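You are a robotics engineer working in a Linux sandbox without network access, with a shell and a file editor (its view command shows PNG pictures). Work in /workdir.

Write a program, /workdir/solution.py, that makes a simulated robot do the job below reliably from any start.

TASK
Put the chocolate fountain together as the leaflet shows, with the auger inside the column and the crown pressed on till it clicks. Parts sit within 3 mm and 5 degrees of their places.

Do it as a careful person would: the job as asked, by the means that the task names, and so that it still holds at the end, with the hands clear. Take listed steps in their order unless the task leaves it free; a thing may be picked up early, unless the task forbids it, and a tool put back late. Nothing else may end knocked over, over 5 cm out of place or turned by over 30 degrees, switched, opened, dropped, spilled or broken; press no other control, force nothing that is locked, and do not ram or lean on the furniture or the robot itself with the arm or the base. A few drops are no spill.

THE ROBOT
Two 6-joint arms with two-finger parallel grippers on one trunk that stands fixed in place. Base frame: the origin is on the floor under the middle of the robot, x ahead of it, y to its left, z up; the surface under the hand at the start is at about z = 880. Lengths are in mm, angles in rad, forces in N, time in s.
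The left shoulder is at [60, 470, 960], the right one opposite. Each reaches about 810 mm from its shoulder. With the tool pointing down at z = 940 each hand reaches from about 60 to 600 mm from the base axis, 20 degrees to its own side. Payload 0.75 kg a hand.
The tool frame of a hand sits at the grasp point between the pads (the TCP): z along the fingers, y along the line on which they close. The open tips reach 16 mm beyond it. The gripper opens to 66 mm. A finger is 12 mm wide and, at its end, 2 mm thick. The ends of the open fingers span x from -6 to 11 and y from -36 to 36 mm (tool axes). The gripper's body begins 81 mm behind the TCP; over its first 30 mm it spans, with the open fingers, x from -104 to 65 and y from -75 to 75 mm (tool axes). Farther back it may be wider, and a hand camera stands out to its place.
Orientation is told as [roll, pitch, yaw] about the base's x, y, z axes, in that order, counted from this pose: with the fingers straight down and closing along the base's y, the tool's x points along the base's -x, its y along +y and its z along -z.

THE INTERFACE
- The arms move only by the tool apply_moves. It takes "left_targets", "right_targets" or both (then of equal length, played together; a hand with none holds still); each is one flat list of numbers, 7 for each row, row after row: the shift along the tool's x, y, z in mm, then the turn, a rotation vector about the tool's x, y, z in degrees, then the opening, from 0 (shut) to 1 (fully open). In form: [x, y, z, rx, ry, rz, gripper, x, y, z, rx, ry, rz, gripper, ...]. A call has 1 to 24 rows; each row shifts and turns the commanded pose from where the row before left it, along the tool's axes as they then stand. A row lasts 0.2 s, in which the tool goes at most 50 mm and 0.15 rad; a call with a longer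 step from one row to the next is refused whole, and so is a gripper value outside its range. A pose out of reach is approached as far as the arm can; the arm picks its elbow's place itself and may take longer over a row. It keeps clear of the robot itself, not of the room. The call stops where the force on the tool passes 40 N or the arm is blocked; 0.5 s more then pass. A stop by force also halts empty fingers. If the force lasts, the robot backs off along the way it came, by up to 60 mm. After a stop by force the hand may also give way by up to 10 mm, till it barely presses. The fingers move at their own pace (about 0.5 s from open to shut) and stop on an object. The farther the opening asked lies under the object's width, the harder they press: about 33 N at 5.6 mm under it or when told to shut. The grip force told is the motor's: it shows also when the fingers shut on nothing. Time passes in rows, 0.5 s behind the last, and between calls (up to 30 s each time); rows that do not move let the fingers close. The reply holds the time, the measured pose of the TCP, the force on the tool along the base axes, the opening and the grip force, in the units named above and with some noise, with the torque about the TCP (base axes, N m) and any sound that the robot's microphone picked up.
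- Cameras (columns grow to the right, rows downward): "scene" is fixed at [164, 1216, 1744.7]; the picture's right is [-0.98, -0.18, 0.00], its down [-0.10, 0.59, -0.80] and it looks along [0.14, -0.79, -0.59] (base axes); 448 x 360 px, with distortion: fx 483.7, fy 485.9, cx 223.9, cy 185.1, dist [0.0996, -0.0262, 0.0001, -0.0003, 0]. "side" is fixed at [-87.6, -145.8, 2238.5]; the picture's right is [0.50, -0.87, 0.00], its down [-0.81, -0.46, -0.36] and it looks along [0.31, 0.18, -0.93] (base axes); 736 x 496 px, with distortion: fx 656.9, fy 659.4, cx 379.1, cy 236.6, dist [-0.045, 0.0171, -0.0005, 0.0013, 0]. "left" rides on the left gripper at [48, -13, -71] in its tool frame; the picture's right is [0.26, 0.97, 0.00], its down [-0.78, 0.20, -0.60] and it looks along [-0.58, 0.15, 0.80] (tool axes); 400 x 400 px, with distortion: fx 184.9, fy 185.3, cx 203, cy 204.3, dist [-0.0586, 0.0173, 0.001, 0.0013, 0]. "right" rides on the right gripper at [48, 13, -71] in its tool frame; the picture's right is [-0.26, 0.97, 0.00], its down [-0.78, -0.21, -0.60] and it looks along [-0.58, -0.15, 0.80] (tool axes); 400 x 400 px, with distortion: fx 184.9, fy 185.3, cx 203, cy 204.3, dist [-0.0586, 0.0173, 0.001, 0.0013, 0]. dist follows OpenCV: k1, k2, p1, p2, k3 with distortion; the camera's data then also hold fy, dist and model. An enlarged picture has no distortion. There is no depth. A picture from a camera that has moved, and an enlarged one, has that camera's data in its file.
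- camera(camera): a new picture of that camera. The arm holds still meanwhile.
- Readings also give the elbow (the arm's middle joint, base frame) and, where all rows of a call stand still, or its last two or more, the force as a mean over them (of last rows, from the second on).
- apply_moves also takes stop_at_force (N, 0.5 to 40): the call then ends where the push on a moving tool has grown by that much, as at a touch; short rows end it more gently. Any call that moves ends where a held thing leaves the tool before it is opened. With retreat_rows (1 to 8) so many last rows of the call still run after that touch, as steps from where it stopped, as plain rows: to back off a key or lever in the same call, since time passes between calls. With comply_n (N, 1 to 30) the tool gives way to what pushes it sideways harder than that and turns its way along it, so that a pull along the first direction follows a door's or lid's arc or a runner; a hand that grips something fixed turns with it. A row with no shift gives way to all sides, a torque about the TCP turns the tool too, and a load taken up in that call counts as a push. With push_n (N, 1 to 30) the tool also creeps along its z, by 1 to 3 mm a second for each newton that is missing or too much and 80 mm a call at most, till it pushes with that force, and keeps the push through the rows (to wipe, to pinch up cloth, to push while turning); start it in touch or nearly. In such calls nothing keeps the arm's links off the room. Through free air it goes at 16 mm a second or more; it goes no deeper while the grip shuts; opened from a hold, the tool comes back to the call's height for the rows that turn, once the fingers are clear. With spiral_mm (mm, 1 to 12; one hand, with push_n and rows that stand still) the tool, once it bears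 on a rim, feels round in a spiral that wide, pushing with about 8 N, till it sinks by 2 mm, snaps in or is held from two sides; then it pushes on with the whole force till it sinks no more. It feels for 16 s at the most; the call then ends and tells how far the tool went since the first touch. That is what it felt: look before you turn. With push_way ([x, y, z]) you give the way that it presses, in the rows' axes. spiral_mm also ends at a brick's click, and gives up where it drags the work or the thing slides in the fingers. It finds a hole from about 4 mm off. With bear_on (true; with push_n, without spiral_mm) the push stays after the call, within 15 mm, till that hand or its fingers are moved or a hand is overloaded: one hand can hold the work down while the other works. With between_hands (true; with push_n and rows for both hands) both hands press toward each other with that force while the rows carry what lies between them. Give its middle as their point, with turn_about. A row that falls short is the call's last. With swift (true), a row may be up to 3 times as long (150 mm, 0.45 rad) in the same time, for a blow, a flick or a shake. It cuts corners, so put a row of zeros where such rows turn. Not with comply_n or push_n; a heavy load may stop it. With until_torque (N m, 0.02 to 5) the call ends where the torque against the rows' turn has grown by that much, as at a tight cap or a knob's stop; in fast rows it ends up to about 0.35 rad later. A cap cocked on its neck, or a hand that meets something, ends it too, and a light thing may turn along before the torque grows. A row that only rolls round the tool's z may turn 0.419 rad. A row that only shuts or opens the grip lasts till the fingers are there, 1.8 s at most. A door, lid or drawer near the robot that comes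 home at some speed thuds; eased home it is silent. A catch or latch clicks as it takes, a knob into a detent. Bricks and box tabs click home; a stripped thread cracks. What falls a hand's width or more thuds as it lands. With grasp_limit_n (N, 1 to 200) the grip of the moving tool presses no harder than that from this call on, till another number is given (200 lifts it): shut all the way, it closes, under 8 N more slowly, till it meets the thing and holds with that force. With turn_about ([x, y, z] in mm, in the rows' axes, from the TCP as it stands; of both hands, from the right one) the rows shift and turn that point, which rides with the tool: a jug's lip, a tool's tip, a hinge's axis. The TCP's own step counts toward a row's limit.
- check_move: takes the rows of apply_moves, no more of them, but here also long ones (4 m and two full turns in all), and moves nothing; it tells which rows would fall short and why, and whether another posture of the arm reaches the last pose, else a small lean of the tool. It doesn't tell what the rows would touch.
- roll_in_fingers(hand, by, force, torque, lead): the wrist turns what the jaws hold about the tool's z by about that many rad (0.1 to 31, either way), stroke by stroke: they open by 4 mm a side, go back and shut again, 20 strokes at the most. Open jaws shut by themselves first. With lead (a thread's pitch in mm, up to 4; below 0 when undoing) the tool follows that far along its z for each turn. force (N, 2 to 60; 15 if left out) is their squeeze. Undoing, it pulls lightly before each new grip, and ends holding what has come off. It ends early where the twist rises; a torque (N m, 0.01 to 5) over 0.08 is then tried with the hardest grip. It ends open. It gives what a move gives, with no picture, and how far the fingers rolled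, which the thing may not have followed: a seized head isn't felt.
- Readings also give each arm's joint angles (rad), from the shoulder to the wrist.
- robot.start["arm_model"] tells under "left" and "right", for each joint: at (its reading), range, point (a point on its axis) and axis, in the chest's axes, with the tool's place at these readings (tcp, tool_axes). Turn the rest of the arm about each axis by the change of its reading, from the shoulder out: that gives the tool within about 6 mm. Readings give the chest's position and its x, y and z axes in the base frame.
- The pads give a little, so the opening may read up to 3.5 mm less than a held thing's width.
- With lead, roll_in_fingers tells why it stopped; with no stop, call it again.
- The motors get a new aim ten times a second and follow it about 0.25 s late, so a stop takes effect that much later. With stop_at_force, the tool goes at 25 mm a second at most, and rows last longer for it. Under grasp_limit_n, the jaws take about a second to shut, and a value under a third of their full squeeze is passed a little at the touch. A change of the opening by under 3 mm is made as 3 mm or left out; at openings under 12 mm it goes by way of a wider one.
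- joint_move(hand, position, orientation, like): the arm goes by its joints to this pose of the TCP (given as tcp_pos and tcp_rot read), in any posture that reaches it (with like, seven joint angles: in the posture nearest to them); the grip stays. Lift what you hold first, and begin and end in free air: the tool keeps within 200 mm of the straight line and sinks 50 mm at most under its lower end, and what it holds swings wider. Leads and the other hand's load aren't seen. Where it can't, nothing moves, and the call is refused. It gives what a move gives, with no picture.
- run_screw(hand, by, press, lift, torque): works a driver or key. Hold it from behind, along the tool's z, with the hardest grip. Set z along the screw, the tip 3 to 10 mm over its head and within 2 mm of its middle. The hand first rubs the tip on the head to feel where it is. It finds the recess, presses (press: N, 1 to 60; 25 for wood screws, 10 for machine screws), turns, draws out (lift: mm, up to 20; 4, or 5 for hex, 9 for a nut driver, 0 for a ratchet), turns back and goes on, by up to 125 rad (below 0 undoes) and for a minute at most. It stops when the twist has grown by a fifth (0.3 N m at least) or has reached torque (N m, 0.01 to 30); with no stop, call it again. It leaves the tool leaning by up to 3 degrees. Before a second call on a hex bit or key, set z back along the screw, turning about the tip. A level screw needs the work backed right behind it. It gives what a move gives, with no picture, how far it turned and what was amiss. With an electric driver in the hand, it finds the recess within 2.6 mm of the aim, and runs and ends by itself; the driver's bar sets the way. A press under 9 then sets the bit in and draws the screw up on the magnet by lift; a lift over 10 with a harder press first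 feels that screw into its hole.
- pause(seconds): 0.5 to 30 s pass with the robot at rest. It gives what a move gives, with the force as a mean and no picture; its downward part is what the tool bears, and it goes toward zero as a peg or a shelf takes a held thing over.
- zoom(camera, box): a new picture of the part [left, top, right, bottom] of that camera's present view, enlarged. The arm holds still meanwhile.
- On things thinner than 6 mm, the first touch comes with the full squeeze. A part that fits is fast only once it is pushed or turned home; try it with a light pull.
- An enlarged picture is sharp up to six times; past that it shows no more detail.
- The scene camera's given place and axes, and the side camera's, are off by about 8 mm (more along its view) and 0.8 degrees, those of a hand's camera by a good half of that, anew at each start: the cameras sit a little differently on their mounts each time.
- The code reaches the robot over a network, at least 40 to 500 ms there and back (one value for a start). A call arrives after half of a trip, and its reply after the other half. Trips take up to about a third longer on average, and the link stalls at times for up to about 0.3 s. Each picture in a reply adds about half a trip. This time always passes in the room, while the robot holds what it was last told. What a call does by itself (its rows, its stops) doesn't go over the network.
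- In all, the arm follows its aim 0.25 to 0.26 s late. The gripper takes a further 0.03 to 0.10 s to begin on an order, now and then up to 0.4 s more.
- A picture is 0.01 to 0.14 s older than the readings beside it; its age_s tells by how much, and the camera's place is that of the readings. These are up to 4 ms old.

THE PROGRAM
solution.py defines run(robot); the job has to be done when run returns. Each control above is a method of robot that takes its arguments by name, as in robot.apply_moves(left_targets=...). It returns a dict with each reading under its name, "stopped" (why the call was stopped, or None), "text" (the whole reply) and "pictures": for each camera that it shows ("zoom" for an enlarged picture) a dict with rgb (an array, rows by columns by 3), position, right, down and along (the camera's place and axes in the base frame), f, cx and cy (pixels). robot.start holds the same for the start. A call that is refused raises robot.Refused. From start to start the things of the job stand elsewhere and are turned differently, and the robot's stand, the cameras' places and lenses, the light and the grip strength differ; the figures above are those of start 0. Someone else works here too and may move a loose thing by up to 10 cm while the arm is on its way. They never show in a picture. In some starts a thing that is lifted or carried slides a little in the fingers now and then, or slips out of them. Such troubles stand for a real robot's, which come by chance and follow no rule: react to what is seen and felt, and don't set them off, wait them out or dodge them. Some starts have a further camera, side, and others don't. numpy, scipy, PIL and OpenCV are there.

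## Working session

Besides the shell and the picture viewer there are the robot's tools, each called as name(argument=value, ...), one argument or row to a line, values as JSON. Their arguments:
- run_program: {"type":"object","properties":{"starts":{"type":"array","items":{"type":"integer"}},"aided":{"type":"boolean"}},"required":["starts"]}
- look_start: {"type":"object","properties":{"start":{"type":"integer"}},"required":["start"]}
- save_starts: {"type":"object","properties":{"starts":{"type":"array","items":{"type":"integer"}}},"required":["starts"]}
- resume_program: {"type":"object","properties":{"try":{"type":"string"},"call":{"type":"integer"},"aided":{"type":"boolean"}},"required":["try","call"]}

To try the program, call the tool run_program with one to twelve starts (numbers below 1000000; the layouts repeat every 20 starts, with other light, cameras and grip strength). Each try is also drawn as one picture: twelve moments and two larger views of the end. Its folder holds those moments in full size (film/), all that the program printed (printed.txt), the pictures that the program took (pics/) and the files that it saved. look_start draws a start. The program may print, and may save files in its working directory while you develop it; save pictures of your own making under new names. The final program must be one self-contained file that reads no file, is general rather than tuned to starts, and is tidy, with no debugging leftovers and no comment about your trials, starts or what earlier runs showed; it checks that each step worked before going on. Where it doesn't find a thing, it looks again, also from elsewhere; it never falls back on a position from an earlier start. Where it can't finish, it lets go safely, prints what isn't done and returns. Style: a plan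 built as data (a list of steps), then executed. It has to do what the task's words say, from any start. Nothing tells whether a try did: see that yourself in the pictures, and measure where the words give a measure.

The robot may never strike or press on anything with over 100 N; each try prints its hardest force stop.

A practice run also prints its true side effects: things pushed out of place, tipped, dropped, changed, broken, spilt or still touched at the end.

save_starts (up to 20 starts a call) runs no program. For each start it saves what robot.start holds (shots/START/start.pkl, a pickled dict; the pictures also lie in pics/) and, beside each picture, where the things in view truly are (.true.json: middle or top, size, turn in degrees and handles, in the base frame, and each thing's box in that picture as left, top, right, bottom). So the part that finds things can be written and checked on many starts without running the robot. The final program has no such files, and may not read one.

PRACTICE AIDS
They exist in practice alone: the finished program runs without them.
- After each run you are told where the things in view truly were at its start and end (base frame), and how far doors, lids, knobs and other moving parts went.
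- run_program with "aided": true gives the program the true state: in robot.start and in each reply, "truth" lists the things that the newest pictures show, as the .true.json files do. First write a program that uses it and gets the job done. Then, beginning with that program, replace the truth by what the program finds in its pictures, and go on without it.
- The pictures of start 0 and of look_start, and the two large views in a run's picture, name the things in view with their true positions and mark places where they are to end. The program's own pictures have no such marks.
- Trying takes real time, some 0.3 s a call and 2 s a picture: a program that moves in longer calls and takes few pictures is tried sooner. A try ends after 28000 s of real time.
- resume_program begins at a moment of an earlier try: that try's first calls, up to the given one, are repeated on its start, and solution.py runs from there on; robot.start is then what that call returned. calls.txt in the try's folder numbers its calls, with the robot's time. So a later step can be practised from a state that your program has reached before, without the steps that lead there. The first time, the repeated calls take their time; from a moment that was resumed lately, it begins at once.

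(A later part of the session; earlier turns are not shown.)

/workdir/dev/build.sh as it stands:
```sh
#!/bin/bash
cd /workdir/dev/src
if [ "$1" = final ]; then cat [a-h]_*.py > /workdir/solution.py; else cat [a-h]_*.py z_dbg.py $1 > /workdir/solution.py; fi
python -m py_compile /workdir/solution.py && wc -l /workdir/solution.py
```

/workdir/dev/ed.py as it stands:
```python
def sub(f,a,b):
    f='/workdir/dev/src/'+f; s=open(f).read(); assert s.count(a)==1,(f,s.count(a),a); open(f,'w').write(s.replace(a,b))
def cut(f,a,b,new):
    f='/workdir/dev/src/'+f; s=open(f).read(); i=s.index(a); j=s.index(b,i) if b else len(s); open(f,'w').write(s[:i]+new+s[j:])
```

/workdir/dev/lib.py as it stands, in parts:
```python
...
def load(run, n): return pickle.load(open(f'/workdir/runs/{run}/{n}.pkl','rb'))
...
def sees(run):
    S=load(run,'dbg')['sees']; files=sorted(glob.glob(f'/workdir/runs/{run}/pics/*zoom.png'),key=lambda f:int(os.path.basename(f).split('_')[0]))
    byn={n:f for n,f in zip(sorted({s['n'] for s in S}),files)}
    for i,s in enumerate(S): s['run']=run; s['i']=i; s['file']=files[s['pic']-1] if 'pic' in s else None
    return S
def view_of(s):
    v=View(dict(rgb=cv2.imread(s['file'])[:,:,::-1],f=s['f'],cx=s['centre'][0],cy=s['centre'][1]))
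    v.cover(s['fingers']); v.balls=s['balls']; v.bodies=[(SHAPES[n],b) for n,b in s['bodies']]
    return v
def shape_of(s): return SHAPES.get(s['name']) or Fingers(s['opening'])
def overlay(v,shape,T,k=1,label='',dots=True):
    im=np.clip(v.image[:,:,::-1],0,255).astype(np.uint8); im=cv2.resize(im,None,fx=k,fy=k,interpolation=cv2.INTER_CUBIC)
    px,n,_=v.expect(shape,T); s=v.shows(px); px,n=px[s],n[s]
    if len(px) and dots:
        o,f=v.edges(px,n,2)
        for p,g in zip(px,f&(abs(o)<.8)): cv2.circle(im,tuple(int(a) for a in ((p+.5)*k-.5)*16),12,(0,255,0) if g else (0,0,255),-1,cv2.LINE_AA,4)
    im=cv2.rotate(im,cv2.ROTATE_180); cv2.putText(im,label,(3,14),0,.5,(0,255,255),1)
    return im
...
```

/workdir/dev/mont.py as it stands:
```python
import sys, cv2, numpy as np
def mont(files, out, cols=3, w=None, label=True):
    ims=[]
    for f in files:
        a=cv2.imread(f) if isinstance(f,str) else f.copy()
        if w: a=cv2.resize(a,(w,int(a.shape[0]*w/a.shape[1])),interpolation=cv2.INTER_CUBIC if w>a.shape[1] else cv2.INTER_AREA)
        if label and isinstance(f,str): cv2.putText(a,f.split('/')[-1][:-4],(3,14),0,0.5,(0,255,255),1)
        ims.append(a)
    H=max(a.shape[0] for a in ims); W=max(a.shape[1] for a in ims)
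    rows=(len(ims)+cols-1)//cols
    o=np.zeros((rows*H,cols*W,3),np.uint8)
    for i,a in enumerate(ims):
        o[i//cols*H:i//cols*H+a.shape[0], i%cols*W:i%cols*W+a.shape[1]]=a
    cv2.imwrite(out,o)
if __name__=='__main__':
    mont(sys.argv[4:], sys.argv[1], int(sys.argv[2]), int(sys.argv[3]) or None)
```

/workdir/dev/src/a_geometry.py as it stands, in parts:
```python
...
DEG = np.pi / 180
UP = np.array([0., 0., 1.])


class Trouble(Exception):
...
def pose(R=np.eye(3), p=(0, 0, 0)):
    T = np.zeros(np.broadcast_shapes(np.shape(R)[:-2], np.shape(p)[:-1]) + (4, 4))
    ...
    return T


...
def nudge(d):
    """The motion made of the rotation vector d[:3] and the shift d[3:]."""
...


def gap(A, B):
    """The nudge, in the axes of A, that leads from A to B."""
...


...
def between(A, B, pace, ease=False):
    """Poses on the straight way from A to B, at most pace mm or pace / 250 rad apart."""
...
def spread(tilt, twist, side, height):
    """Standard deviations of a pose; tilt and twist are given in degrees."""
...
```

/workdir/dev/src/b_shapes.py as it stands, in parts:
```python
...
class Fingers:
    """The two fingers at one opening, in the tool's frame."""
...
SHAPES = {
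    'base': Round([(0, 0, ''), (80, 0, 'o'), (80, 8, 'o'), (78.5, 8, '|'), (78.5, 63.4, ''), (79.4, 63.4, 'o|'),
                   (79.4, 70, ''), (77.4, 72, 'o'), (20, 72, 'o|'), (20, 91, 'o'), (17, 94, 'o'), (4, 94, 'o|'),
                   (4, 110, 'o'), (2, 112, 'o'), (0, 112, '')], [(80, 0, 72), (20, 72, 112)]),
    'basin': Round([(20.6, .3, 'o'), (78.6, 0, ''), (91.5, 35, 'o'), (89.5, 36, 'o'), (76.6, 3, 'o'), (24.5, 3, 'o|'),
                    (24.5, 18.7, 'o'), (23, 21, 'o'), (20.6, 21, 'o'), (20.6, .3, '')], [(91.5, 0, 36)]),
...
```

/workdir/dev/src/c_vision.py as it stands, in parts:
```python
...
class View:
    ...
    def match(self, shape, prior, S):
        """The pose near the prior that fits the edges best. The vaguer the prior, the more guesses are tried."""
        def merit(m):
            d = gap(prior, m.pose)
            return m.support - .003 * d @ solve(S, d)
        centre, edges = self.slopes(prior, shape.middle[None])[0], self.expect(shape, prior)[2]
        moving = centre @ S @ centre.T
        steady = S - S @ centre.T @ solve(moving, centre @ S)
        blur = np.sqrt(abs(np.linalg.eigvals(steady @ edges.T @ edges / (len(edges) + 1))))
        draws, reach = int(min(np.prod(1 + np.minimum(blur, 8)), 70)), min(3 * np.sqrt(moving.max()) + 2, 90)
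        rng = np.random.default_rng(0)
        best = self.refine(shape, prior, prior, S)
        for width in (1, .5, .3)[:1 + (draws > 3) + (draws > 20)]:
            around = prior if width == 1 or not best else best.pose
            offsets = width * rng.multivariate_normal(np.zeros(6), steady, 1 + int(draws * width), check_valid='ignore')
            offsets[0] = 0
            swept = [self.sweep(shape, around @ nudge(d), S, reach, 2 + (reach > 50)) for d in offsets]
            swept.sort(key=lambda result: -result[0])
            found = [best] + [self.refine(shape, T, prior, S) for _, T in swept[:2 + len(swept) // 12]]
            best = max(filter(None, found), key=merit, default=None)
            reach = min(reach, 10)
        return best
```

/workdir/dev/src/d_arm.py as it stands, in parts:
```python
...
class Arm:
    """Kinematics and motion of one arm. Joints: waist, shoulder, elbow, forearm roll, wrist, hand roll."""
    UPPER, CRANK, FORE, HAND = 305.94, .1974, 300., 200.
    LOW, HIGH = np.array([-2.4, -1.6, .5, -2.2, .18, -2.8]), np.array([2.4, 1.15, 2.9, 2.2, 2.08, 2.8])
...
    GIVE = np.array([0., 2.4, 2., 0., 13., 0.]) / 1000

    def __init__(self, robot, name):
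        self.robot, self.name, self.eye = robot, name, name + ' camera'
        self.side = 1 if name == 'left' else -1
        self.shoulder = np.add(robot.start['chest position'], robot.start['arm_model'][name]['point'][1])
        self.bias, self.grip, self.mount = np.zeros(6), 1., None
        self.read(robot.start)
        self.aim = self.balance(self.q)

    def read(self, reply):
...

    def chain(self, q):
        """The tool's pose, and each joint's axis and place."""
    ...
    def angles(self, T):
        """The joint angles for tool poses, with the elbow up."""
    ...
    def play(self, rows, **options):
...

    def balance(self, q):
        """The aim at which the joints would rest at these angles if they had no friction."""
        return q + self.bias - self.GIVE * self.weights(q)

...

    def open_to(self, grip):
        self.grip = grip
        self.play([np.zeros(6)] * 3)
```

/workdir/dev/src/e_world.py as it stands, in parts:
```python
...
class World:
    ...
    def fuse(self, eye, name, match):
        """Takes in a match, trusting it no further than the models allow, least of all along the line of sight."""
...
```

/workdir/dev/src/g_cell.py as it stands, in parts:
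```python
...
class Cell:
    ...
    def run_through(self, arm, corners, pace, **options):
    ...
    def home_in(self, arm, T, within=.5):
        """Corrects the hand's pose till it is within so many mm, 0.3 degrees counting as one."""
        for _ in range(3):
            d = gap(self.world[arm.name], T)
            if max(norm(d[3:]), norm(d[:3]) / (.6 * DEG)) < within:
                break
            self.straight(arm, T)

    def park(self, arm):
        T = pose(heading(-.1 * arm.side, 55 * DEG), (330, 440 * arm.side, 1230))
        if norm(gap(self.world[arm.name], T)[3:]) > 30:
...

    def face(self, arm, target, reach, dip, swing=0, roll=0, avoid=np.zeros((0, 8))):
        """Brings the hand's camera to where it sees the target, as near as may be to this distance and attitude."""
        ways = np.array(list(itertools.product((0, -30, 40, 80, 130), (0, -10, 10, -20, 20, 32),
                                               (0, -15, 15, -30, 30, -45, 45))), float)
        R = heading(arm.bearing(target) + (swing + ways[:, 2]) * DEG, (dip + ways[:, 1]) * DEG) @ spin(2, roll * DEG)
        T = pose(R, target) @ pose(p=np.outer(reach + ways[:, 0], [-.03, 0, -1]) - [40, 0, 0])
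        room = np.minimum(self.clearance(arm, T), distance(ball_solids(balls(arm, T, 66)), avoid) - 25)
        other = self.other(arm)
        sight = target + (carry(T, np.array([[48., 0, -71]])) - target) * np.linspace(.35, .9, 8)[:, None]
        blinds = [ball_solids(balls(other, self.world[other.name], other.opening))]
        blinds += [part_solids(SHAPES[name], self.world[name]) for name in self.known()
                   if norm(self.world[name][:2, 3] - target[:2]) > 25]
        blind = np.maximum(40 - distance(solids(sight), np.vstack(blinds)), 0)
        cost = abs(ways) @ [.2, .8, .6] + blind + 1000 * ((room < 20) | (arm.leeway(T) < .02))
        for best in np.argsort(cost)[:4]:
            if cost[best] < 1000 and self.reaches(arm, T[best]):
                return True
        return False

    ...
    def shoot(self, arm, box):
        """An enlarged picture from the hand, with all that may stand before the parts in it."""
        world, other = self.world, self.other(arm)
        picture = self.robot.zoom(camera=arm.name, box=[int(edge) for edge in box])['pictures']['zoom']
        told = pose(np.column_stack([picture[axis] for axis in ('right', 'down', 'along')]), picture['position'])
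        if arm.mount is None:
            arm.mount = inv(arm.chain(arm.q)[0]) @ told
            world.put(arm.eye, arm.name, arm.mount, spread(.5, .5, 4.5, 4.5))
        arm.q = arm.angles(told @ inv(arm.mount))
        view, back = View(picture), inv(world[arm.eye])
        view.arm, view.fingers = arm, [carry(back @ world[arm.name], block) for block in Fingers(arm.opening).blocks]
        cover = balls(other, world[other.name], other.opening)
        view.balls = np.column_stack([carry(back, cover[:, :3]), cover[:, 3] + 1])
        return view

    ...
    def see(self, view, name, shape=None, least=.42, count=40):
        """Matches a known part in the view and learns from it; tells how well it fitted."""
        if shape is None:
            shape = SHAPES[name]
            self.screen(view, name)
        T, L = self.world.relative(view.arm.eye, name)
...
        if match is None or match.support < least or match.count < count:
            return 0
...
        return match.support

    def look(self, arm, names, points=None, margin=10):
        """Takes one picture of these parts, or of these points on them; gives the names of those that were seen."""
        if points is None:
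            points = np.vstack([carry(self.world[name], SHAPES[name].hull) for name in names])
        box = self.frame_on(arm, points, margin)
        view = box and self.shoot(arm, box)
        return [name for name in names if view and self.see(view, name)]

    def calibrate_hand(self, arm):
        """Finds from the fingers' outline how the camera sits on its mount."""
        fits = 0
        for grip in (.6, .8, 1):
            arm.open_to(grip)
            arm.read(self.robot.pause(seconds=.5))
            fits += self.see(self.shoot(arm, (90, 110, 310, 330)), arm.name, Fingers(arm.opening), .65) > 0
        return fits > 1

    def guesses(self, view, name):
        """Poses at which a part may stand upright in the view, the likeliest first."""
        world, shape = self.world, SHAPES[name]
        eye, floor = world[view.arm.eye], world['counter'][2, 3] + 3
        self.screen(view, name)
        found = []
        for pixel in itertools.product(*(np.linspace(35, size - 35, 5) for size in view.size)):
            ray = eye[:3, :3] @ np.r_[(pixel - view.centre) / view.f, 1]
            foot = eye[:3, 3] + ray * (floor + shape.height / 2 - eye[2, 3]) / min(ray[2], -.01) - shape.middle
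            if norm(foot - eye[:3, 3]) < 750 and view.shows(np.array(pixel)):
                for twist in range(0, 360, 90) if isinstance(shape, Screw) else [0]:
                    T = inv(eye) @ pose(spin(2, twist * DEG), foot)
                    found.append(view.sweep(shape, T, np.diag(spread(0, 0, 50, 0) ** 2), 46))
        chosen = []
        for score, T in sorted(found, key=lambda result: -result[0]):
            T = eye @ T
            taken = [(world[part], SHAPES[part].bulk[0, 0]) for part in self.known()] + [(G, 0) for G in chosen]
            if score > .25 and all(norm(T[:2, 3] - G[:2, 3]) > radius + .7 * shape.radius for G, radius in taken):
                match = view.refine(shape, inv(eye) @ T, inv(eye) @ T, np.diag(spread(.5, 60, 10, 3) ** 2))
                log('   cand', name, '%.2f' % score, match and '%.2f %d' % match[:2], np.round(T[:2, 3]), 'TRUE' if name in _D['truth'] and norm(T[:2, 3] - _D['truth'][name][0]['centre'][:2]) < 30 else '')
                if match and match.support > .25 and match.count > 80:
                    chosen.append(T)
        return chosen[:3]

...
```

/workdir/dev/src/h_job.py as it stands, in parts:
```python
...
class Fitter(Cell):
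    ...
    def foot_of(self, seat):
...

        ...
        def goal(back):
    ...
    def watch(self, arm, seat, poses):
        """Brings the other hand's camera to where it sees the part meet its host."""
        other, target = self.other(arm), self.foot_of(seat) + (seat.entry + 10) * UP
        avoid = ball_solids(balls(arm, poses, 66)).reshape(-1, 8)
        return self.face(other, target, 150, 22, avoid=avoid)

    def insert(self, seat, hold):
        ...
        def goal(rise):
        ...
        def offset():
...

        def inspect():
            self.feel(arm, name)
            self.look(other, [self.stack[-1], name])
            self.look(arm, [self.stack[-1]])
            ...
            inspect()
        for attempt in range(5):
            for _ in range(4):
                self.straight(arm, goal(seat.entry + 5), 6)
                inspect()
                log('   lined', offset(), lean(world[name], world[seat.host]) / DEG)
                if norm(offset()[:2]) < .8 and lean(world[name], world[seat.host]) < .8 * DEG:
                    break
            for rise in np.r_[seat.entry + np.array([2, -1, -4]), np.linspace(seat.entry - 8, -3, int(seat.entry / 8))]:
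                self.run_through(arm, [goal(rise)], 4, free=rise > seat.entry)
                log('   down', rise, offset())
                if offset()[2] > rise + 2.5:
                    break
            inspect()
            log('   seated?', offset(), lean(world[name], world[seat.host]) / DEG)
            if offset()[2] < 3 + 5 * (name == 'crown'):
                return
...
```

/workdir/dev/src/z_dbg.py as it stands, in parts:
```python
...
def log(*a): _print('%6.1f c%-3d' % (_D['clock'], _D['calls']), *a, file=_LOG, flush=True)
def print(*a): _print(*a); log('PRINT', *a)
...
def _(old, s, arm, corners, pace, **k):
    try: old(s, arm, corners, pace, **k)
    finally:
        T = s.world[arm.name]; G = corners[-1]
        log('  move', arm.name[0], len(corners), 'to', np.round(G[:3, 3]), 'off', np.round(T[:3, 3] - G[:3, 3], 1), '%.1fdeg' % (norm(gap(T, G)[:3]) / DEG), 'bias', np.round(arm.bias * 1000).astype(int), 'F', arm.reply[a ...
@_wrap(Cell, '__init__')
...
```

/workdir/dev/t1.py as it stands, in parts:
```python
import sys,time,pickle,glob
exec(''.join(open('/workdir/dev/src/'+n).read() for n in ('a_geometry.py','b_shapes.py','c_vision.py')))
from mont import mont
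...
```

```bash
cd /workdir/runs; cat 010_start1/log.txt | cut -c1-150 | head -16; grep -A200 HOLD 010_start15/log.txt | cut -c1-160 | sed -n 9,75p; grep cand 010_start15/log.txt | cut -c14-
```

```text
   4.1 c1     move l 1 to [ 330.  440. 1230.] off [-0.  -0.2  0.3] 0.2deg bias [-2  0  1  4 -1 -1] F [0.3, -1.4, -2.7] w 65.9
   6.7 c4     see#0 l left box 220 ok 0.95 n120 d [-0.1 -0.1] [-2.8 -1.5 -2.5] chi 1 
   9.7 c7     see#1 l left box 220 ok 0.94 n119 d [-0.  0.] [ 0.2 -0.  -0.3] chi 0 
  12.6 c10    see#2 l left box 220 ok 0.94 n107 d [-0.1 -0. ] [ 0.1 -0.  -0.2] chi 0 
  17.0 c11    move r 1 to [ 330. -440. 1230.] off [-0.7  0.3 -0.9] 0.2deg bias [-3  3 -5  2  2 -5] F [0.8, 1.5, 3.7] w 65.9
  19.6 c14    see#3 r right box 220 ok 0.70 n120 d [ 0. -0.] [ 7.  -4.7  0.1] chi 5 
  22.8 c17    see#4 r right box 220 NO 0.61 n118 d [0. 0.] [ 0.4 -0.5 -0.6] chi 4 
  25.7 c20    see#5 r right box 220 NO 0.60 n109 d [ 0.3 -0.2] [ 0.4 -1.1 -0.3] chi 13 
  28.6 c21    move r 1 to [ 353. -281. 1199.] off [ 2.7  1.  -2.6] 0.4deg bias [-1 -7 -1  2  2 -5] F [-3.3, -2.5, -4.4] w 65.9
  31.2 c24    see#6 r right box 220 NO 0.61 n120 d [-0.2  0.1] [ 0.  -0.1  0. ] chi 1 
  34.1 c27    see#7 r right box 220 NO 0.62 n118 d [-0.   0.1] [ 0.4 -0.5 -0.6] chi 5 
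  37.0 c30    see#8 r right box 220 NO 0.59 n109 d [ 0.4 -0.2] [ 0.4 -1.2 -0.3] chi 14 
  37.0 c30  TROUBLE the right camera does not show the fingers
  37.0 c30  PRINT Traceback (most recent call last):
  File "solution.py", line 1175, in run
    try: _run(_Robot(robot))
 115.2 c91    see#52 l basin box 400 ok 0.67 n135 d [0.3 0.2] [-0.2  0.6  0.1] chi 0 err [ 2.8 -0.6  0.5] lean 0.4/0
 126.7 c93    move l 3 to [ 395.   -2. 1028.] off [ 0.4  0.5 -0.4] 0.4deg bias [ 2 -2 -6 -2 -1  5] F [-4.5, 6.9, -4.7] w 48.1
 130.1 c94    move r 1 to [ 352. -116. 1081.] off [ 1.4 -1.6  3.4] 0.6deg bias [ 3 -1 -3  1  1  0] F [-2.5, -1.8, 0.2] w 66.1
 130.1 c95    see#53 l basin box 400 ok 0.60 n133 d [-0. -0.] [-0.1 -0.  -0.8] chi 1 err [ 4.  -0.9  1.9] lean 0.1/1
 130.1 c96    see#54 r base box 255 ok 0.74 n111 d [0.  0.4] [-1.2  0.  -0.8] chi 1 err [ 4.9 -1.5 -0.1] lean 0.0/0
 130.1 c96    see#55 r basin box 255 ok 0.67 n129 d [-0.3  0.2] [ 1.1 -0.3 -1. ] chi 2 err [ 4.5 -1.1  1.6] lean 0.1/1
 130.1 c97    see#56 l base box 300 NO None d [0. 0.] [0. 0. 0.] chi 0 err [ 4.5 -1.2  0.3] lean 0.0/0
 134.5 c98    move l 1 to [ 395.   -1. 1002.] off [-0.4 -0.5 -4.2] 0.3deg bias [  2  -6 -11   2   4   3] F [4.6, -8.6, -1.4] w 48.1
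 134.5 c99    see#57 l basin box 400 ok 0.62 n130 d [0.1 0. ] [-0.1  0.   0. ] chi 0 err [ 4.1 -0.6  1.1] lean 0.3/0
 134.5 c100   see#58 r base box 252 ok 0.66 n53 d [-0.  0.] [-0.   0.   0.1] chi 0 err [ 4.5 -1.2  0.3] lean 0.0/0
 134.5 c100   see#59 r basin box 252 ok 0.55 n201 d [-0.1  0. ] [ 0.2 -1.2  0.3] chi 2 err [ 3.9 -1.   1.2] lean 0.3/0
 134.5 c101   see#60 l base box 361 ok 0.78 n56 d [ 0.1 -0. ] [-0.   0.1 -0.1] chi 0 err [ 4.4 -1.2  0.5] lean 0.0/0
 134.5 c101    lined [-0.78 -0.71 22.69] 0.33159683618347024
 137.8 c102   move l 1 to [ 395.   -1. 1002.] off [ 0.6 -0.2 -0.5] 0.4deg bias [ 2 -8 -8  0  2  1] F [1.0, -2.6, -3.8] w 48.1
 137.8 c103   see#61 l basin box 400 ok 0.64 n133 d [ 0.1 -0.1] [-0.1  0.   0. ] chi 0 err [ 4.  -1.4  1. ] lean 0.5/0
 137.8 c104   see#62 r base box 253 NO 0.79 n32 d [ 0.1 -0.1] [-0.   0.  -0.1] chi 0 err [ 4.4 -1.2  0.5] lean 0.0/0
 137.8 c104   see#63 r basin box 253 ok 0.59 n197 d [-0.3  0.1] [ 0.3 -0.6  0.6] chi 3 err [ 4.1 -1.4  1.3] lean 0.3/0
 137.8 c105   see#64 l base box 353 ok 0.77 n46 d [0.1 0. ] [-0. -0. -0.] chi 0 err [ 4.4 -1.3  0.7] lean 0.0/0
 137.8 c105    lined [ 1.13 -0.23 27.25] 0.3405944302218924
 141.0 c106   move l 1 to [ 395.   -1. 1002.] off [ 0.6  0.2 -1.4] 0.1deg bias [ 2 -9 -9 -1  4  1] F [5.1, -6.9, -1.0] w 48.1
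 141.0 c107   see#65 l basin box 400 ok 0.62 n133 d [ 0.1 -0. ] [-0.1 -0.  -0.1] chi 0 err [ 3.7 -1.1  2.2] lean 0.2/0
 141.0 c108   see#66 r base box 254 NO 0.72 n37 d [ 0.1 -0.1] [-0.   0.  -0.1] chi 0 err [ 4.4 -1.3  0.7] lean 0.0/0
 141.0 c108   see#67 r basin box 254 ok 0.57 n197 d [-0.1  0.1] [ 0.2 -0.6  0. ] chi 1 err [ 3.7 -1.2  2.1] lean 0.1/0
 141.0 c109   see#68 l base box 354 ok 0.74 n49 d [ 0.1 -0.1] [-0.1 -0.  -0. ] chi 0 err [ 4.3 -1.3  0.8] lean 0.0/0
 141.0 c109    lined [ 0.53  0.19 25.57] 0.11863443978105037
 144.1 c110   move l 1 to [395.  -1. 999.] off [ 0.7  0.5 -0.2] 0.1deg bias [ 1 -9 -9 -1  3  1] F [4.5, -7.1, -0.3] w 48.1
 144.1 c110    down 24.0 [ 0.75  0.46 23.82]
 145.6 c111   move l 1 to [395.  -1. 996.] off [-0.1  0.2  0.8] 0.3deg bias [ 1 -9 -9 -1  3  1] F [4.6, -7.2, -0.9] w 48.1
 145.6 c111    down 21.0 [-0.18  0.24 21.83]
 147.0 c112   move l 1 to [395.  -1. 993.] off [0.3 0.3 1.9] 0.1deg bias [ 1 -9 -9 -1  3  1] F [0.2, 0.7, -1.3] w 48.1
 147.0 c112    down 18.0 [ 0.35  0.21 19.93]
 148.6 c113   move l 1 to [395.  -1. 989.] off [-0.   0.   2.5] 0.2deg bias [ 1 -9 -9 -1  3  1] F [1.1, -1.8, 1.2] w 48.1
 148.6 c113    down 14.0 [-0.02 -0.02 16.53]
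 148.6 c114   see#69 l basin box 400 ok 0.61 n122 d [ 0.1 -0. ] [-0.   0.1  0.1] chi 0 err [ 4.4 -0.9  2.1] lean 0.2/1
 148.6 c115   see#70 r base box 253 ok 0.63 n58 d [-0. -0.] [-0.   0.1 -0.1] chi 0 err [ 4.3 -1.3  0.8] lean 0.0/0
 148.6 c115   see#71 r basin box 253 ok 0.58 n213 d [-0.1 -0. ] [-0.  -0.7 -0.2] chi 2 err [ 4.3 -1.1  1.8] lean 0.2/1
 148.6 c116   see#72 l base box 378 ok 0.77 n69 d [-0.1 -0. ] [ 0.   0.1 -0.1] chi 0 err [ 4.3 -1.3  0.8] lean 0.0/0
 148.6 c116    seated? [-0.22  0.12 15.54] 0.1320752101379565
 152.2 c117   move l 1 to [ 395.   -1. 1003.] off [-1.1 -0.5 -0.9] 0.3deg bias [  1 -10  -8   1   2   0] F [-2.8, 4.5, -3.7] w 48.1
 152.2 c118   see#73 l basin box 400 ok 0.65 n132 d [-0.  0.] [-0.1  0.1  0.2] chi 0 err [ 4.3 -1.5  1.9] lean 0.2/0
 152.2 c119   see#74 r base box 257 NO 0.69 n34 d [0.1 0. ] [ 0.  -0.  -0.1] chi 0 err [ 4.3 -1.3  0.9] lean 0.0/0
 152.2 c119   see#75 r basin box 257 ok 0.58 n196 d [-0.1  0.1] [ 0.5 -0.5  0.3] chi 2 err [ 4.6 -1.6  2. ] lean 0.2/1
 152.2 c120   see#76 l base box 350 ok 0.73 n50 d [0.1 0.1] [-0. -0. -0.] chi 0 err [ 4.2 -1.2  0.9] lean 0.0/0
 152.2 c120    lined [-0.53 -0.36 26.33] 0.220766092926121
 155.3 c121   move l 1 to [394.  -1. 999.] off [ 0.4  0.  -0.4] 0.1deg bias [  1 -10  -9   2   4  -1] F [6.3, -8.9, 0.0] w 48.1
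 155.3 c121    down 24.0 [ 0.42 -0.08 23.64]
 156.7 c122   move l 1 to [394.  -1. 996.] off [ 0.4  0.8 -0.3] 0.2deg bias [  1 -10  -9   2   4  -1] F [3.6, -3.2, 0.7] w 48.1
 156.7 c122    down 21.0 [ 0.56  0.84 20.66]
 158.2 c123   move l 1 to [394.  -1. 993.] off [-0.8 -0.3  1.8] 0.3deg bias [  1 -10  -9   2   4  -1] F [1.8, -2.7, -0.6] w 48.1
 158.2 c123    down 18.0 [-0.9  -0.26 19.76]
 159.8 c124   move l 1 to [394.  -1. 989.] off [-0.1 -0.7  2.9] 0.3deg bias [  1 -10  -9   2   4  -1] F [0.4, -2.1, 0.8] w 48.1
 159.8 c124    down 14.0 [-0.09 -0.78 16.94]
 159.8 c125   see#77 l basin box 400 ok 0.61 n122 d [ 0.1 -0. ] [-0.2  0.   0.1] chi 0 err [ 3.9 -1.7  2. ] lean 0.3/1
 159.8 c126   see#78 r base box 255 ok 0.67 n58 d [0.1 0.1] [ 0.  -0.  -0.1] chi 0 err [ 4.3 -1.3  0.9] lean 0.0/0
 159.8 c126   see#79 r basin box 255 ok 0.56 n210 d [-0.1 -0. ] [ 0.4 -0.4 -0.2] chi 1 err [ 4.1 -1.9  1.8] lean 0.4/1
 159.8 c127   see#80 l base box 377 ok 0.79 n67 d [ 0.1 -0. ] [-0. -0.  0.] chi 0 err [ 4.2 -1.3  1.1] lean 0.0/0
 159.8 c127    seated? [-0.01 -0.58 16.23] 0.310741067611978
 163.3 c128   move l 1 to [ 394.   -1. 1003.] off [0.1 0.1 0.7] 0.1deg bias [  0 -11  -5   3  -1   0] F [-4.2, 5.1, -4.6] w 48.1
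 163.3 c129   see#81 l basin box 400 ok 0.65 n133 d [ 0.1 -0.1] [-0.2  0.1  0.2] chi 0 err [ 4.1 -2.1  2. ] lean 0.1/0
 163.3 c130   see#82 r base box 256 NO 0.74 n26 d [0.1 0. ] [ 0.1 -0.1  0. ] chi 0 err [ 4.2 -1.2  1.1] lean 0.0/0
 163.3 c130   see#83 r basin box 256 ok 0.60 n192 d [-0.2 -0. ] [ 0.3 -0.2  0.2] chi 1 err [ 4.3 -2.1  2.1] lean 0.0/0
 163.3 c131   see#84 l base box 346 ok 0.83 n45 d [0.1 0. ] [-0.  -0.1  0. ] chi 0 err [ 4.2 -1.3  1.1] lean 0.0/0
 163.3 c131    lined [ 0.32  0.11 28.22] 0.03191997912585143
 166.6 c132   move l 1 to [ 394.   -1. 1000.] off [ 0.1  1.5 -4. ] 0.3deg bias [  0 -11 -13   2   4   1] F [-1.5, 1.4, -2.5] w 48.1
 166.6 c132    down 24.0 [ 0.21  1.58 20.02]
 167.9 c133   move l 1 to [394.  -1. 997.] off [ 0.  -1.   2.3] 0.3deg bias [  0 -11 -13   2   4   1] F [-3.3, 5.5, -3.8] w 48.1
 167.9 c133    down 21.0 [-0.02 -1.12 23.27]
  cand base 0.55 0.43 278 [398.  16.] TRUE
  cand base 0.33 0.20 131 [423. 174.] 
  cand base 0.26 0.47 358 [735. -74.] 
  cand basin 0.75 0.54 289 [361. 310.] TRUE
  cand basin 0.32 0.29 172 [511. 384.] 
  cand basin 0.28 0.30 286 [269. 166.] 
  cand basin 0.27 0.45 340 [569.  74.] 
  cand auger 0.50 0.72 285 [303. 174.] TRUE
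  cand column 0.46 0.41 320 [589. 193.] TRUE
  cand column 0.35 0.24 180 [255. 262.] 
  cand column 0.34 0.25 218 [254. 252.] 
  cand column 0.26 0.43 140 [218. 200.] 
  cand large tier 0.34 0.48 28 [885.  98.] 
  cand large tier 0.30 0.42 101 [681. 126.] 
  cand large tier 0.30 0.28 81 [496. 382.] 
  cand large tier 0.28 0.38 165 [497. 329.] 
  cand medium tier 0.39 0.44 85 [682. 215.] 
  cand medium tier 0.33 0.49 95 [716. 113.] 
  cand medium tier 0.28 0.39 158 [487. 323.] 
  cand medium tier 0.26 0.32 77 [501. 380.] 
  cand medium tier 0.26 0.38 82 [223. 183.] 
  cand medium tier 0.25 0.42 168 [504. 136.] 
  cand medium tier 0.25 0.18 168 [419. 179.] 
  cand small tier 0.36 0.35 142 [487. 322.] 
  cand small tier 0.36 0.26 84 [500. 376.] 
  cand small tier 0.34 0.53 83 [717. 112.] 
  cand small tier 0.30 0.43 150 [509. 136.] 
  cand small tier 0.30 0.48 136 [477. 284.] 
  cand small tier 0.26 0.31 79 [224. 170.] 
  cand crown 0.63 0.29 66 [ 541. -117.] 
  cand crown 0.40 0.43 106 [691. 115.] 
  cand crown 0.37 None [889.  95.] 
  cand crown 0.37 0.24 142 [263. 165.] 
  cand crown 0.35 0.18 143 [342. 190.] 
  cand crown 0.33 0.43 135 [480. 275.] 
  cand crown 0.32 0.47 130 [283. 124.] 
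  cand crown 0.32 0.37 151 [503. 329.] 
  cand crown 0.26 0.34 151 [475. 164.] 
  cand large tier 0.59 0.46 171 [ 261. -180.] 
  cand medium tier 0.62 0.35 158 [ 258. -187.] 
  cand medium tier 0.43 0.34 160 [ 260. -139.] 
  cand medium tier 0.30 0.54 88 [704. 102.] 
  cand small tier 0.49 0.38 142 [ 254. -169.] 
  cand small tier 0.31 0.49 80 [706. 106.] 
  cand small tier 0.29 0.39 150 [512. 134.] 
  cand small tier 0.28 0.33 79 [223. 169.] 
  cand crown 0.68 0.53 149 [ 260. -195.] TRUE
  cand crown 0.56 0.35 62 [ 537. -115.] 
  cand crown 0.49 0.35 150 [ 260. -157.] 
  cand crown 0.39 0.36 142 [263. 164.] 
  cand crown 0.35 0.13 142 [342. 189.] 
  cand crown 0.33 0.46 83 [708. 100.] 
  cand crown 0.33 0.43 134 [280. 127.] 
  cand crown 0.30 0.25 121 [274. 222.] 
  cand crown 0.27 0.53 150 [233. -49.] 
  cand crown 0.25 0.46 54 [219. 174.] 
  cand crown 0.25 0.39 151 [479. 161.] 
  cand large tier 0.40 0.52 56 [886.  98.] 
  cand large tier 0.36 0.41 145 [764. 392.] 
  cand large tier 0.31 0.56 117 [753. -60.] 
  cand large tier 0.29 0.33 182 [500. 390.] 
  cand large tier 0.29 0.30 179 [693. 400.] 
  cand medium tier 0.40 0.64 20 [887.  97.] 
  cand medium tier 0.37 0.33 72 [876. 429.] 
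  cand medium tier 0.29 0.46 98 [721. 111.] 
  cand medium tier 0.27 0.26 160 [499. 327.] 
  cand medium tier 0.27 0.29 172 [496. 442.] 
  cand medium tier 0.25 0.46 133 [410. 461.] 
  cand small tier 0.43 None [889.  97.] 
  cand small tier 0.36 0.42 142 [489. 320.] 
  cand small tier 0.35 0.55 45 [887. 433.] 
  cand small tier 0.31 0.51 152 [449. 422.] 
  cand small tier 0.31 0.48 86 [722. 111.] 
  cand small tier 0.30 0.45 149 [510. 133.] 
  cand small tier 0.29 0.42 134 [476. 285.] 
  cand small tier 0.27 0.42 114 [402. 464.] 
  cand small tier 0.27 0.46 84 [427. 130.] 
  cand large tier 0.86 0.71 203 [ 395. -201.] TRUE
  cand large tier 0.63 0.30 141 [ 289. -308.] 
  cand large tier 0.60 0.44 175 [ 506. -372.] 
  cand large tier 0.56 0.29 194 [ 407. -354.] 
  cand large tier 0.45 0.27 180 [ 608. -216.] 
  cand large tier 0.35 0.32 188 [ 517. -162.] 
  cand large tier 0.27 0.26 161 [ 654. -306.] 
  cand medium tier 0.83 0.74 139 [ 292. -308.] TRUE
  cand medium tier 0.64 0.46 162 [ 506. -374.] 
  cand medium tier 0.63 0.38 183 [ 409. -353.] 
  cand medium tier 0.45 0.45 160 [ 674. -182.] 
  cand medium tier 0.42 0.38 167 [ 517. -165.] 
  cand medium tier 0.27 0.23 145 [ 323. -371.] 
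  cand medium tier 0.26 0.34 44 [ 873. -433.] 
  cand medium tier 0.25 0.30 161 [ 619. -205.] 
  cand small tier 0.69 0.31 163 [ 402. -350.] TRUE
  cand small tier 0.61 0.55 155 [ 514. -372.] 
  cand small tier 0.44 0.42 149 [ 527. -157.] 
  cand small tier 0.43 0.35 144 [ 667. -195.] 
  cand small tier 0.39 0.32 146 [ 615. -206.] 
  cand small tier 0.30 0.36 50 [ 847. -433.] 
```

```bash
cd /workdir/dev; cat > t12.py <<'EOF'
from lib import *
from scipy.optimize import least_squares
rows_=[]
runs=[r for r in sorted(os.listdir('/workdir/runs')) if r[:3] in sys.argv[1:]]
for ri,run in enumerate(runs):
  st=pickle.load(open(f'/workdir/shots/{int(run.split("start")[1])%20}/start.pkl','rb'))
  M=load(run,'dbg')['moves']
  for hi,hand in enumerate(('left','right')):
    arm=Arm(types.SimpleNamespace(start=st),hand); C=arm.chain(arm.q)[0]; qa=arm.q
    for i,(h,rows,r) in enumerate(M):
        if h!=hand: continue
        Q=[arm.angles(C)]
        for row in rows: C=C@nudge(np.r_[row[3:6]*DEG,row[:3]]); Q.append(arm.angles(C))
        arm.read(r); Q=np.array(Q)
        if abs(rows[-1,:6]).max()==0 and r[hand+'_contact_force'][2]<7:
            held=rows[-1,6]==0 and r[hand+'_grip_width']>5
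            T,axes,places=arm.chain(arm.q)
            def tq(p,n): t=(np.cross(UP,p-places)*axes).sum(1)/1000; t[n:]=0; return t
            feats=np.array([tq(places[1:3].mean(0),2),tq(places[2:4].mean(0),3),tq(places[3],3),tq(T[:3,3]-110*T[:3,2],6),held*tq(T[:3,3],6)])
            for j in range(6):
                s=np.sign(arm.q[j]-qa[j])
                if abs(arm.q[j]-qa[j])>.004 and s*Q[-1,j]>=(s*Q[:,j]).max()-.0005 and arm.q[4]>.5: rows_.append((j,ri*2+hi,s,1e3*(Q[-1,j]-arm.q[j]),abs(arm.q[j]-qa[j]),*feats[:,j]))
        qa=arm.q
D=np.array(rows_)
for j in range(6):
    d=D[D[:,0]==j]; g=np.eye(2*len(runs))[d[:,1].astype(int)]; s=d[:,2]; f=d[:,5:]; w=f@[8,7,0,9,0]
    X=np.c_[w,f[:,4],s,s*abs(w),s*abs(f[:,4]),g]; wt=np.ones(len(d))
    for _ in range(6):
        p=solve((X.T*wt)@X+np.diag([.01]*5+[1]*g.shape[1]),(X.T*wt)@d[:,3]); r=d[:,3]-X@p; wt=1/(1+(r/3)**2)
    print(j,len(d),'give %.2f load %.1f F0 %.2f k %.2f kload %.1f'%tuple(p[:5]),'mad %.2f'%(1.48*np.median(abs(r))),'w range',w.min().round(1),w.max().round(1),'bias',p[5:].round(0))
EOF
python t12.py 007 008 009 010
cat > t13.py <<'EOF'
from lib import *
S=sees('010_start1'); mont([overlay(view_of(s),shape_of(s),s['pose'],1,str(s['i'])) for s in (S[0],S[3],S[4],S[5])],'/tmp/o.png',4,400)
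S=sees('010_start15'); mont([cv2.imread('/tmp/o.png')[:,i*400:i*400+400] for i in range(4)]+[overlay(view_of(s),shape_of(s),s['pose'],1,str(s['i'])) for s in (S[57],S[58],S[59],S[60])],'/tmp/o.png',4,400)
EOF
python t13.py
```

```text
0 246 give 0.00 load 0.0 F0 4.07 k 0.00 kload 0.0 mad 2.78 w range 0.0 0.0 bias [-4.  1. -4.  0. -4.  1. -3.  3. -3.  1. -3.  0. -5.  0. -4.  0. -0.  1. -2.  2.]
1 240 give -0.46 load -17.3 F0 -3.59 k 2.38 kload 0.1 mad 2.11 w range 0.8 8.3 bias [ 4. -1.  4.  2. -1.  1.  4.  1.  4.  0.  0.  1.  4.  1.  5.  0. -1.  2.  5.  2.]
2 271 give -2.18 load 5.6 F0 -2.13 k 2.30 kload -0.0 mad 3.63 w range 3.3 4.4 bias [-2.  1. -4. -1.  1. -1. -4.  1.  1.  0.  5.  0.  1. -1.  1.  1.  0. -1. -3.  2.]
3 238 give 9.39 load 3.6 F0 -0.07 k -2.14 kload 2.2 mad 5.79 w range -0.5 0.5 bias [ 5.  1.  5. -2.  3. -0.  4. -1.  5.  1.  6.  0. 10.  0. 10.  0.  1. -2.  3. -2.]
4 246 give -2.83 load -40.2 F0 2.34 k -2.17 kload -14.4 mad 3.67 w range 0.2 0.7 bias [ 3. -1.  4.  1.  0.  1.  1. -0.  1.  1. -3. -1. -1. -1. -1. -0. -0.  1.  3. -1.]
5 219 give 0.00 load -0.0 F0 1.35 k 0.00 kload -0.0 mad 6.45 w range -0.0 0.0 bias [-5.  0. -3.  2. -2. -1. -3.  0. -1.  1. -4.  0. -5.  1. -5.  1. -1.  1. -0.  2.]
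```

View /tmp/o.png

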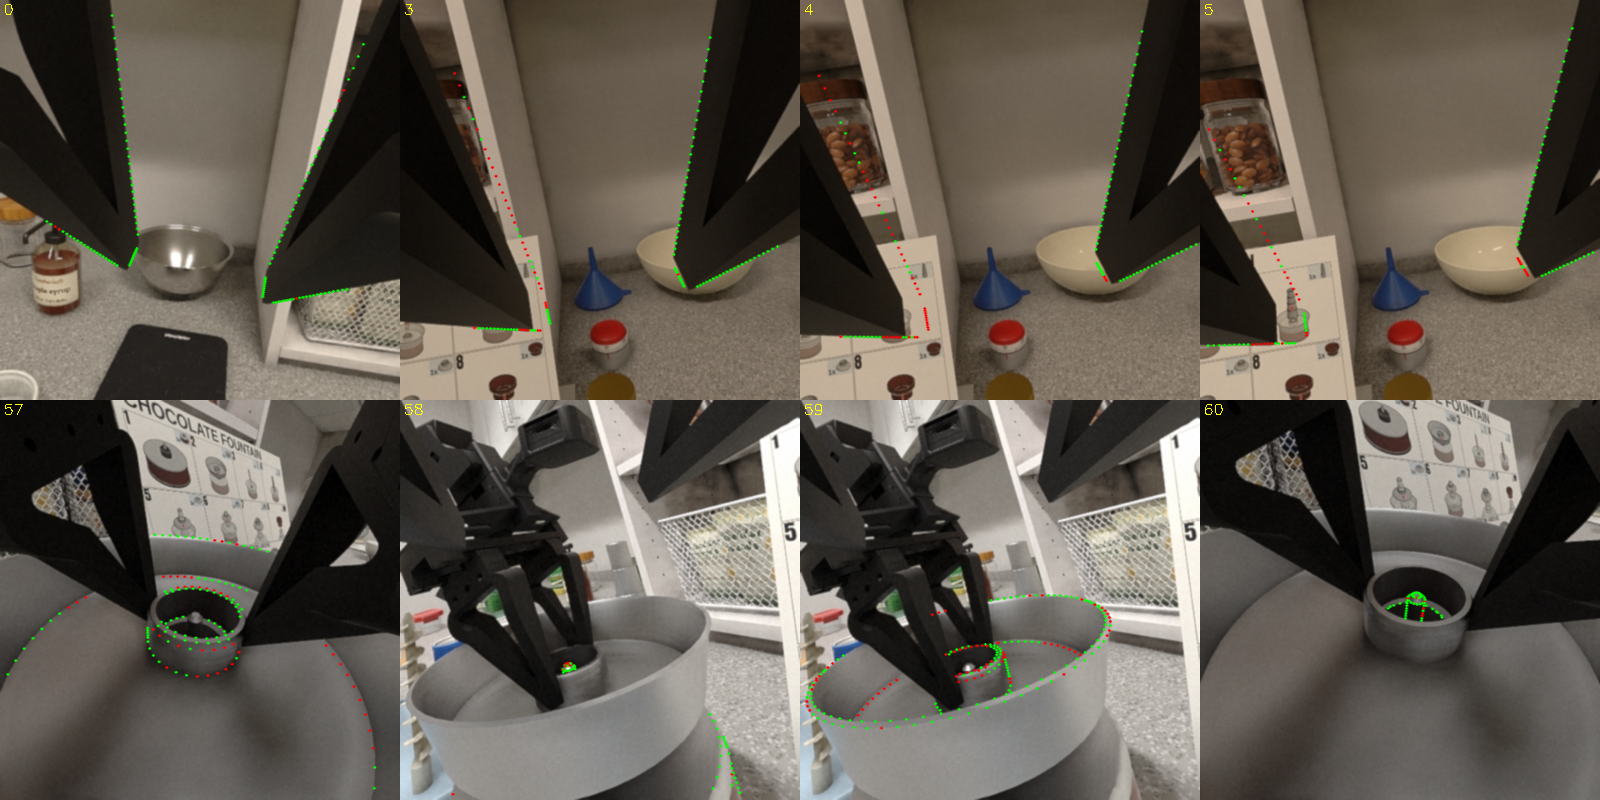

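```bash
cd /workdir/dev; python - <<'EOF'
from ed import *
sub('d_arm.py',"""    FRICTION = np.array([5., 10., 8.5, 1.2, 1.5, 1.7]) / 1000
    GIVE = np.array([0., 2.4, 2., 0., 13., 0.]) / 1000
""","""    # The joints' lag: friction without load, and the growth of friction and of sag with each N m.
    FRICTION, DRAG, GIVE = np.array([[4.5, 1, .5, 1.2, 1.5, 1.5], [0, 1.7, 1.9, 0, 0, 0], [0, 1.5, 2, 0, 8, 0]]) / 1000
""")
sub('d_arm.py',"""        self.bias, self.grip, self.mount = np.zeros(6), 1., None
        self.read(robot.start)
        self.aim = self.balance(self.q)
""","""        self.bias, self.grip, self.mount = np.zeros((2, 6)), 1., None
        self.read(robot.start)
        self.aim = self.slack(self.q).mean(0)
""")
sub('d_arm.py',"self.aim = self.balance(self.q)\n                raise","self.aim = self.slack(self.q).mean(0)\n                raise")
cut('d_arm.py',"    def balance(","    def open_to",'''    def slack(self, q):
        """The lowest and the highest aims at which friction holds the joints at these angles."""
        weights = self.weights(q)
        return q + self.bias - self.GIVE * weights + np.outer([-1, 1], self.FRICTION + self.DRAG * abs(weights))

    def follow(self, path, extra=0, free=True):
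        """Runs through these joint angles, each joint's aim at that end of its slack toward which it moves.
        In free air, what is left over at the end corrects that end, and after a long way the other one too."""
        start = at = self.q
        low, high = self.slack(at)
        side = np.clip((self.aim - low) / np.maximum(high - low, 1e-4), 0, 1)
        last, rows = self.chain(self.aim)[0], []
        for q in path:
            moves = abs(q - at) > (high - low) / 30
            at, side = np.where(moves, q, at), np.where(moves, q > at, side)
            self.aim = (self.slack(at) * [1 - side, side]).sum(0) + extra
            for T in between(last, self.chain(self.aim)[0], 35):
                d, last = gap(last, T), T
                rows.append([*d[3:], *d[:3] / DEG])
        self.play(rows + [np.zeros(6)])
        if free:
            way = min(norm(at - start), .25)
            own = np.array([.5, .5, .5, .1, .1, .1]) - way / 4
            self.bias += (at - self.q) * (.2 + 1.2 * way + own * np.array([1 - side, side]) + (own < .2) * .25)

''')
sub('z_dbg.py',"np.round(arm.bias * 1000).astype(int)","np.round(arm.bias[:, :3].T.ravel() * 1000).astype(int)")
sub('c_vision.py',"        rng = np.random.default_rng(0)\n","")
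sub('c_vision.py',"width * rng.multivariate_normal(","width * DICE.multivariate_normal(")
sub('a_geometry.py',"UP = np.array([0., 0., 1.])\n","UP = np.array([0., 0., 1.])\nDICE = np.random.default_rng(0)\n")
sub('g_cell.py',"swing=0, roll=0, avoid=np.zeros((0, 8))):","swing=0, roll=0, lift=2, avoid=np.zeros((0, 8))):")
sub('g_cell.py',"T = pose(R, target) @ pose(p=np.outer(reach + ways[:, 0], [-.03, 0, -1]) - [40, 0, 0])","T = pose(R, target) @ pose(p=np.outer(reach + 71 + ways[:, 0], [np.tan(lift * DEG), 0, -1]) - [48, 0, -71])")
cut('g_cell.py',"            if score > .25 and all(","        return chosen[:3]",'''            if score > .38 and all(norm(T[:2, 3] - G[:2, 3]) > radius + .7 * shape.radius for G, radius in taken):
                log('   cand', name, '%.2f' % score, np.round(T[:2, 3]), 'TRUE' if name in _D['truth'] and norm(T[:2, 3] - _D['truth'][name][0]['centre'][:2]) < 30 else '')
                chosen.append(T)
''')
sub('g_cell.py',"Fingers(arm.opening), .65)","Fingers(arm.opening), .82)")
sub('h_job.py',"self.foot_of(seat) + (seat.entry + 10) * UP","self.foot_of(seat) + 10 * UP")
sub('h_job.py',"target, 150, 22, avoid","target, 120 + .8 * SHAPES[seat.part].radius, 36, lift=15, avoid")
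cut('h_job.py',"            for rise in np.r_[seat.entry +","            inspect()\n            log('   seated?'",'''            rise = seat.entry + 5
            while rise > -8:
                step, before = 3 if rise > seat.entry - 5 else np.clip(rise - 1, 3, 10), offset()[2]
                rise -= step
                self.run_through(arm, [goal(rise)], 4, free=rise > seat.entry)
                log('   down', rise, offset())
                lag = offset()[2] - rise
                if lag > 7 or lag > 2.5 and before - offset()[2] < .4 * step:
                    break
''')
EOF
cat > t14.py <<'EOF'
from lib import *
S=sees('010_start1'); S0=S[3]
for s in S[3:9]:
    v=view_of(s); out=[]
    for k in range(8):
        t=time.time(); m=v.match(shape_of(s),S0['prior'],S0['S']); out.append('%.2f'%m.support)
    print(out,gap(S0['prior'],m.pose)*[57,57,57,1,1,1],'%.2f'%(time.time()-t))
EOF
python t14.py
```

```text
['0.70', '0.69', '0.94', '0.69', '0.94', '0.94', '0.94', '0.94'] [ 0.2   0.6   0.07 10.04 -1.1  -9.94] 0.10
['0.94', '0.94', '0.60', '0.60', '0.94', '0.94', '0.62', '0.94'] [  0.16   0.64   0.05  10.17  -1.07 -10.26] 0.10
['0.65', '0.93', '0.64', '0.93', '0.65', '0.64', '0.65', '0.64'] [ 0.29 -0.06 -1.11  7.17 -6.34  0.51] 0.14
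['0.94', '0.94', '0.94', '0.94', '0.94', '0.54', '0.94', '0.94'] [  0.19   0.62   0.03  10.05  -1.12 -10.  ] 0.09
['0.95', '0.95', '0.66', '0.95', '0.68', '0.95', '0.95', '0.95'] [  0.18   0.61   0.04  10.18  -1.08 -10.29] 0.11
['0.95', '0.95', '0.94', '0.95', '0.95', '0.95', '0.95', '0.52'] [-0.91  0.11  1.62  4.17  3.49  9.1 ] 0.14
```

```bash
cd /workdir/dev; python - <<'EOF'
from ed import *
sub('g_cell.py',"arm.mount, spread(.5, .5, 4.5, 4.5))","arm.mount, spread(.5, .5, 4.5, 8))")
cut('g_cell.py',"        match = view.match(shape, T, L @","    def look(",'''        for _ in range(3):
            match = view.match(shape, T, L @ self.world.P @ L.T + np.diag(2 * self.world.FLOOR) ** 2)
            if match and match.support >= least and match.count >= count:
                self.world.fuse(view.arm.eye, name, match)
                return match.support
        return 0

''')
EOF
./build.sh
```

```text
1188 /workdir/solution.py
```

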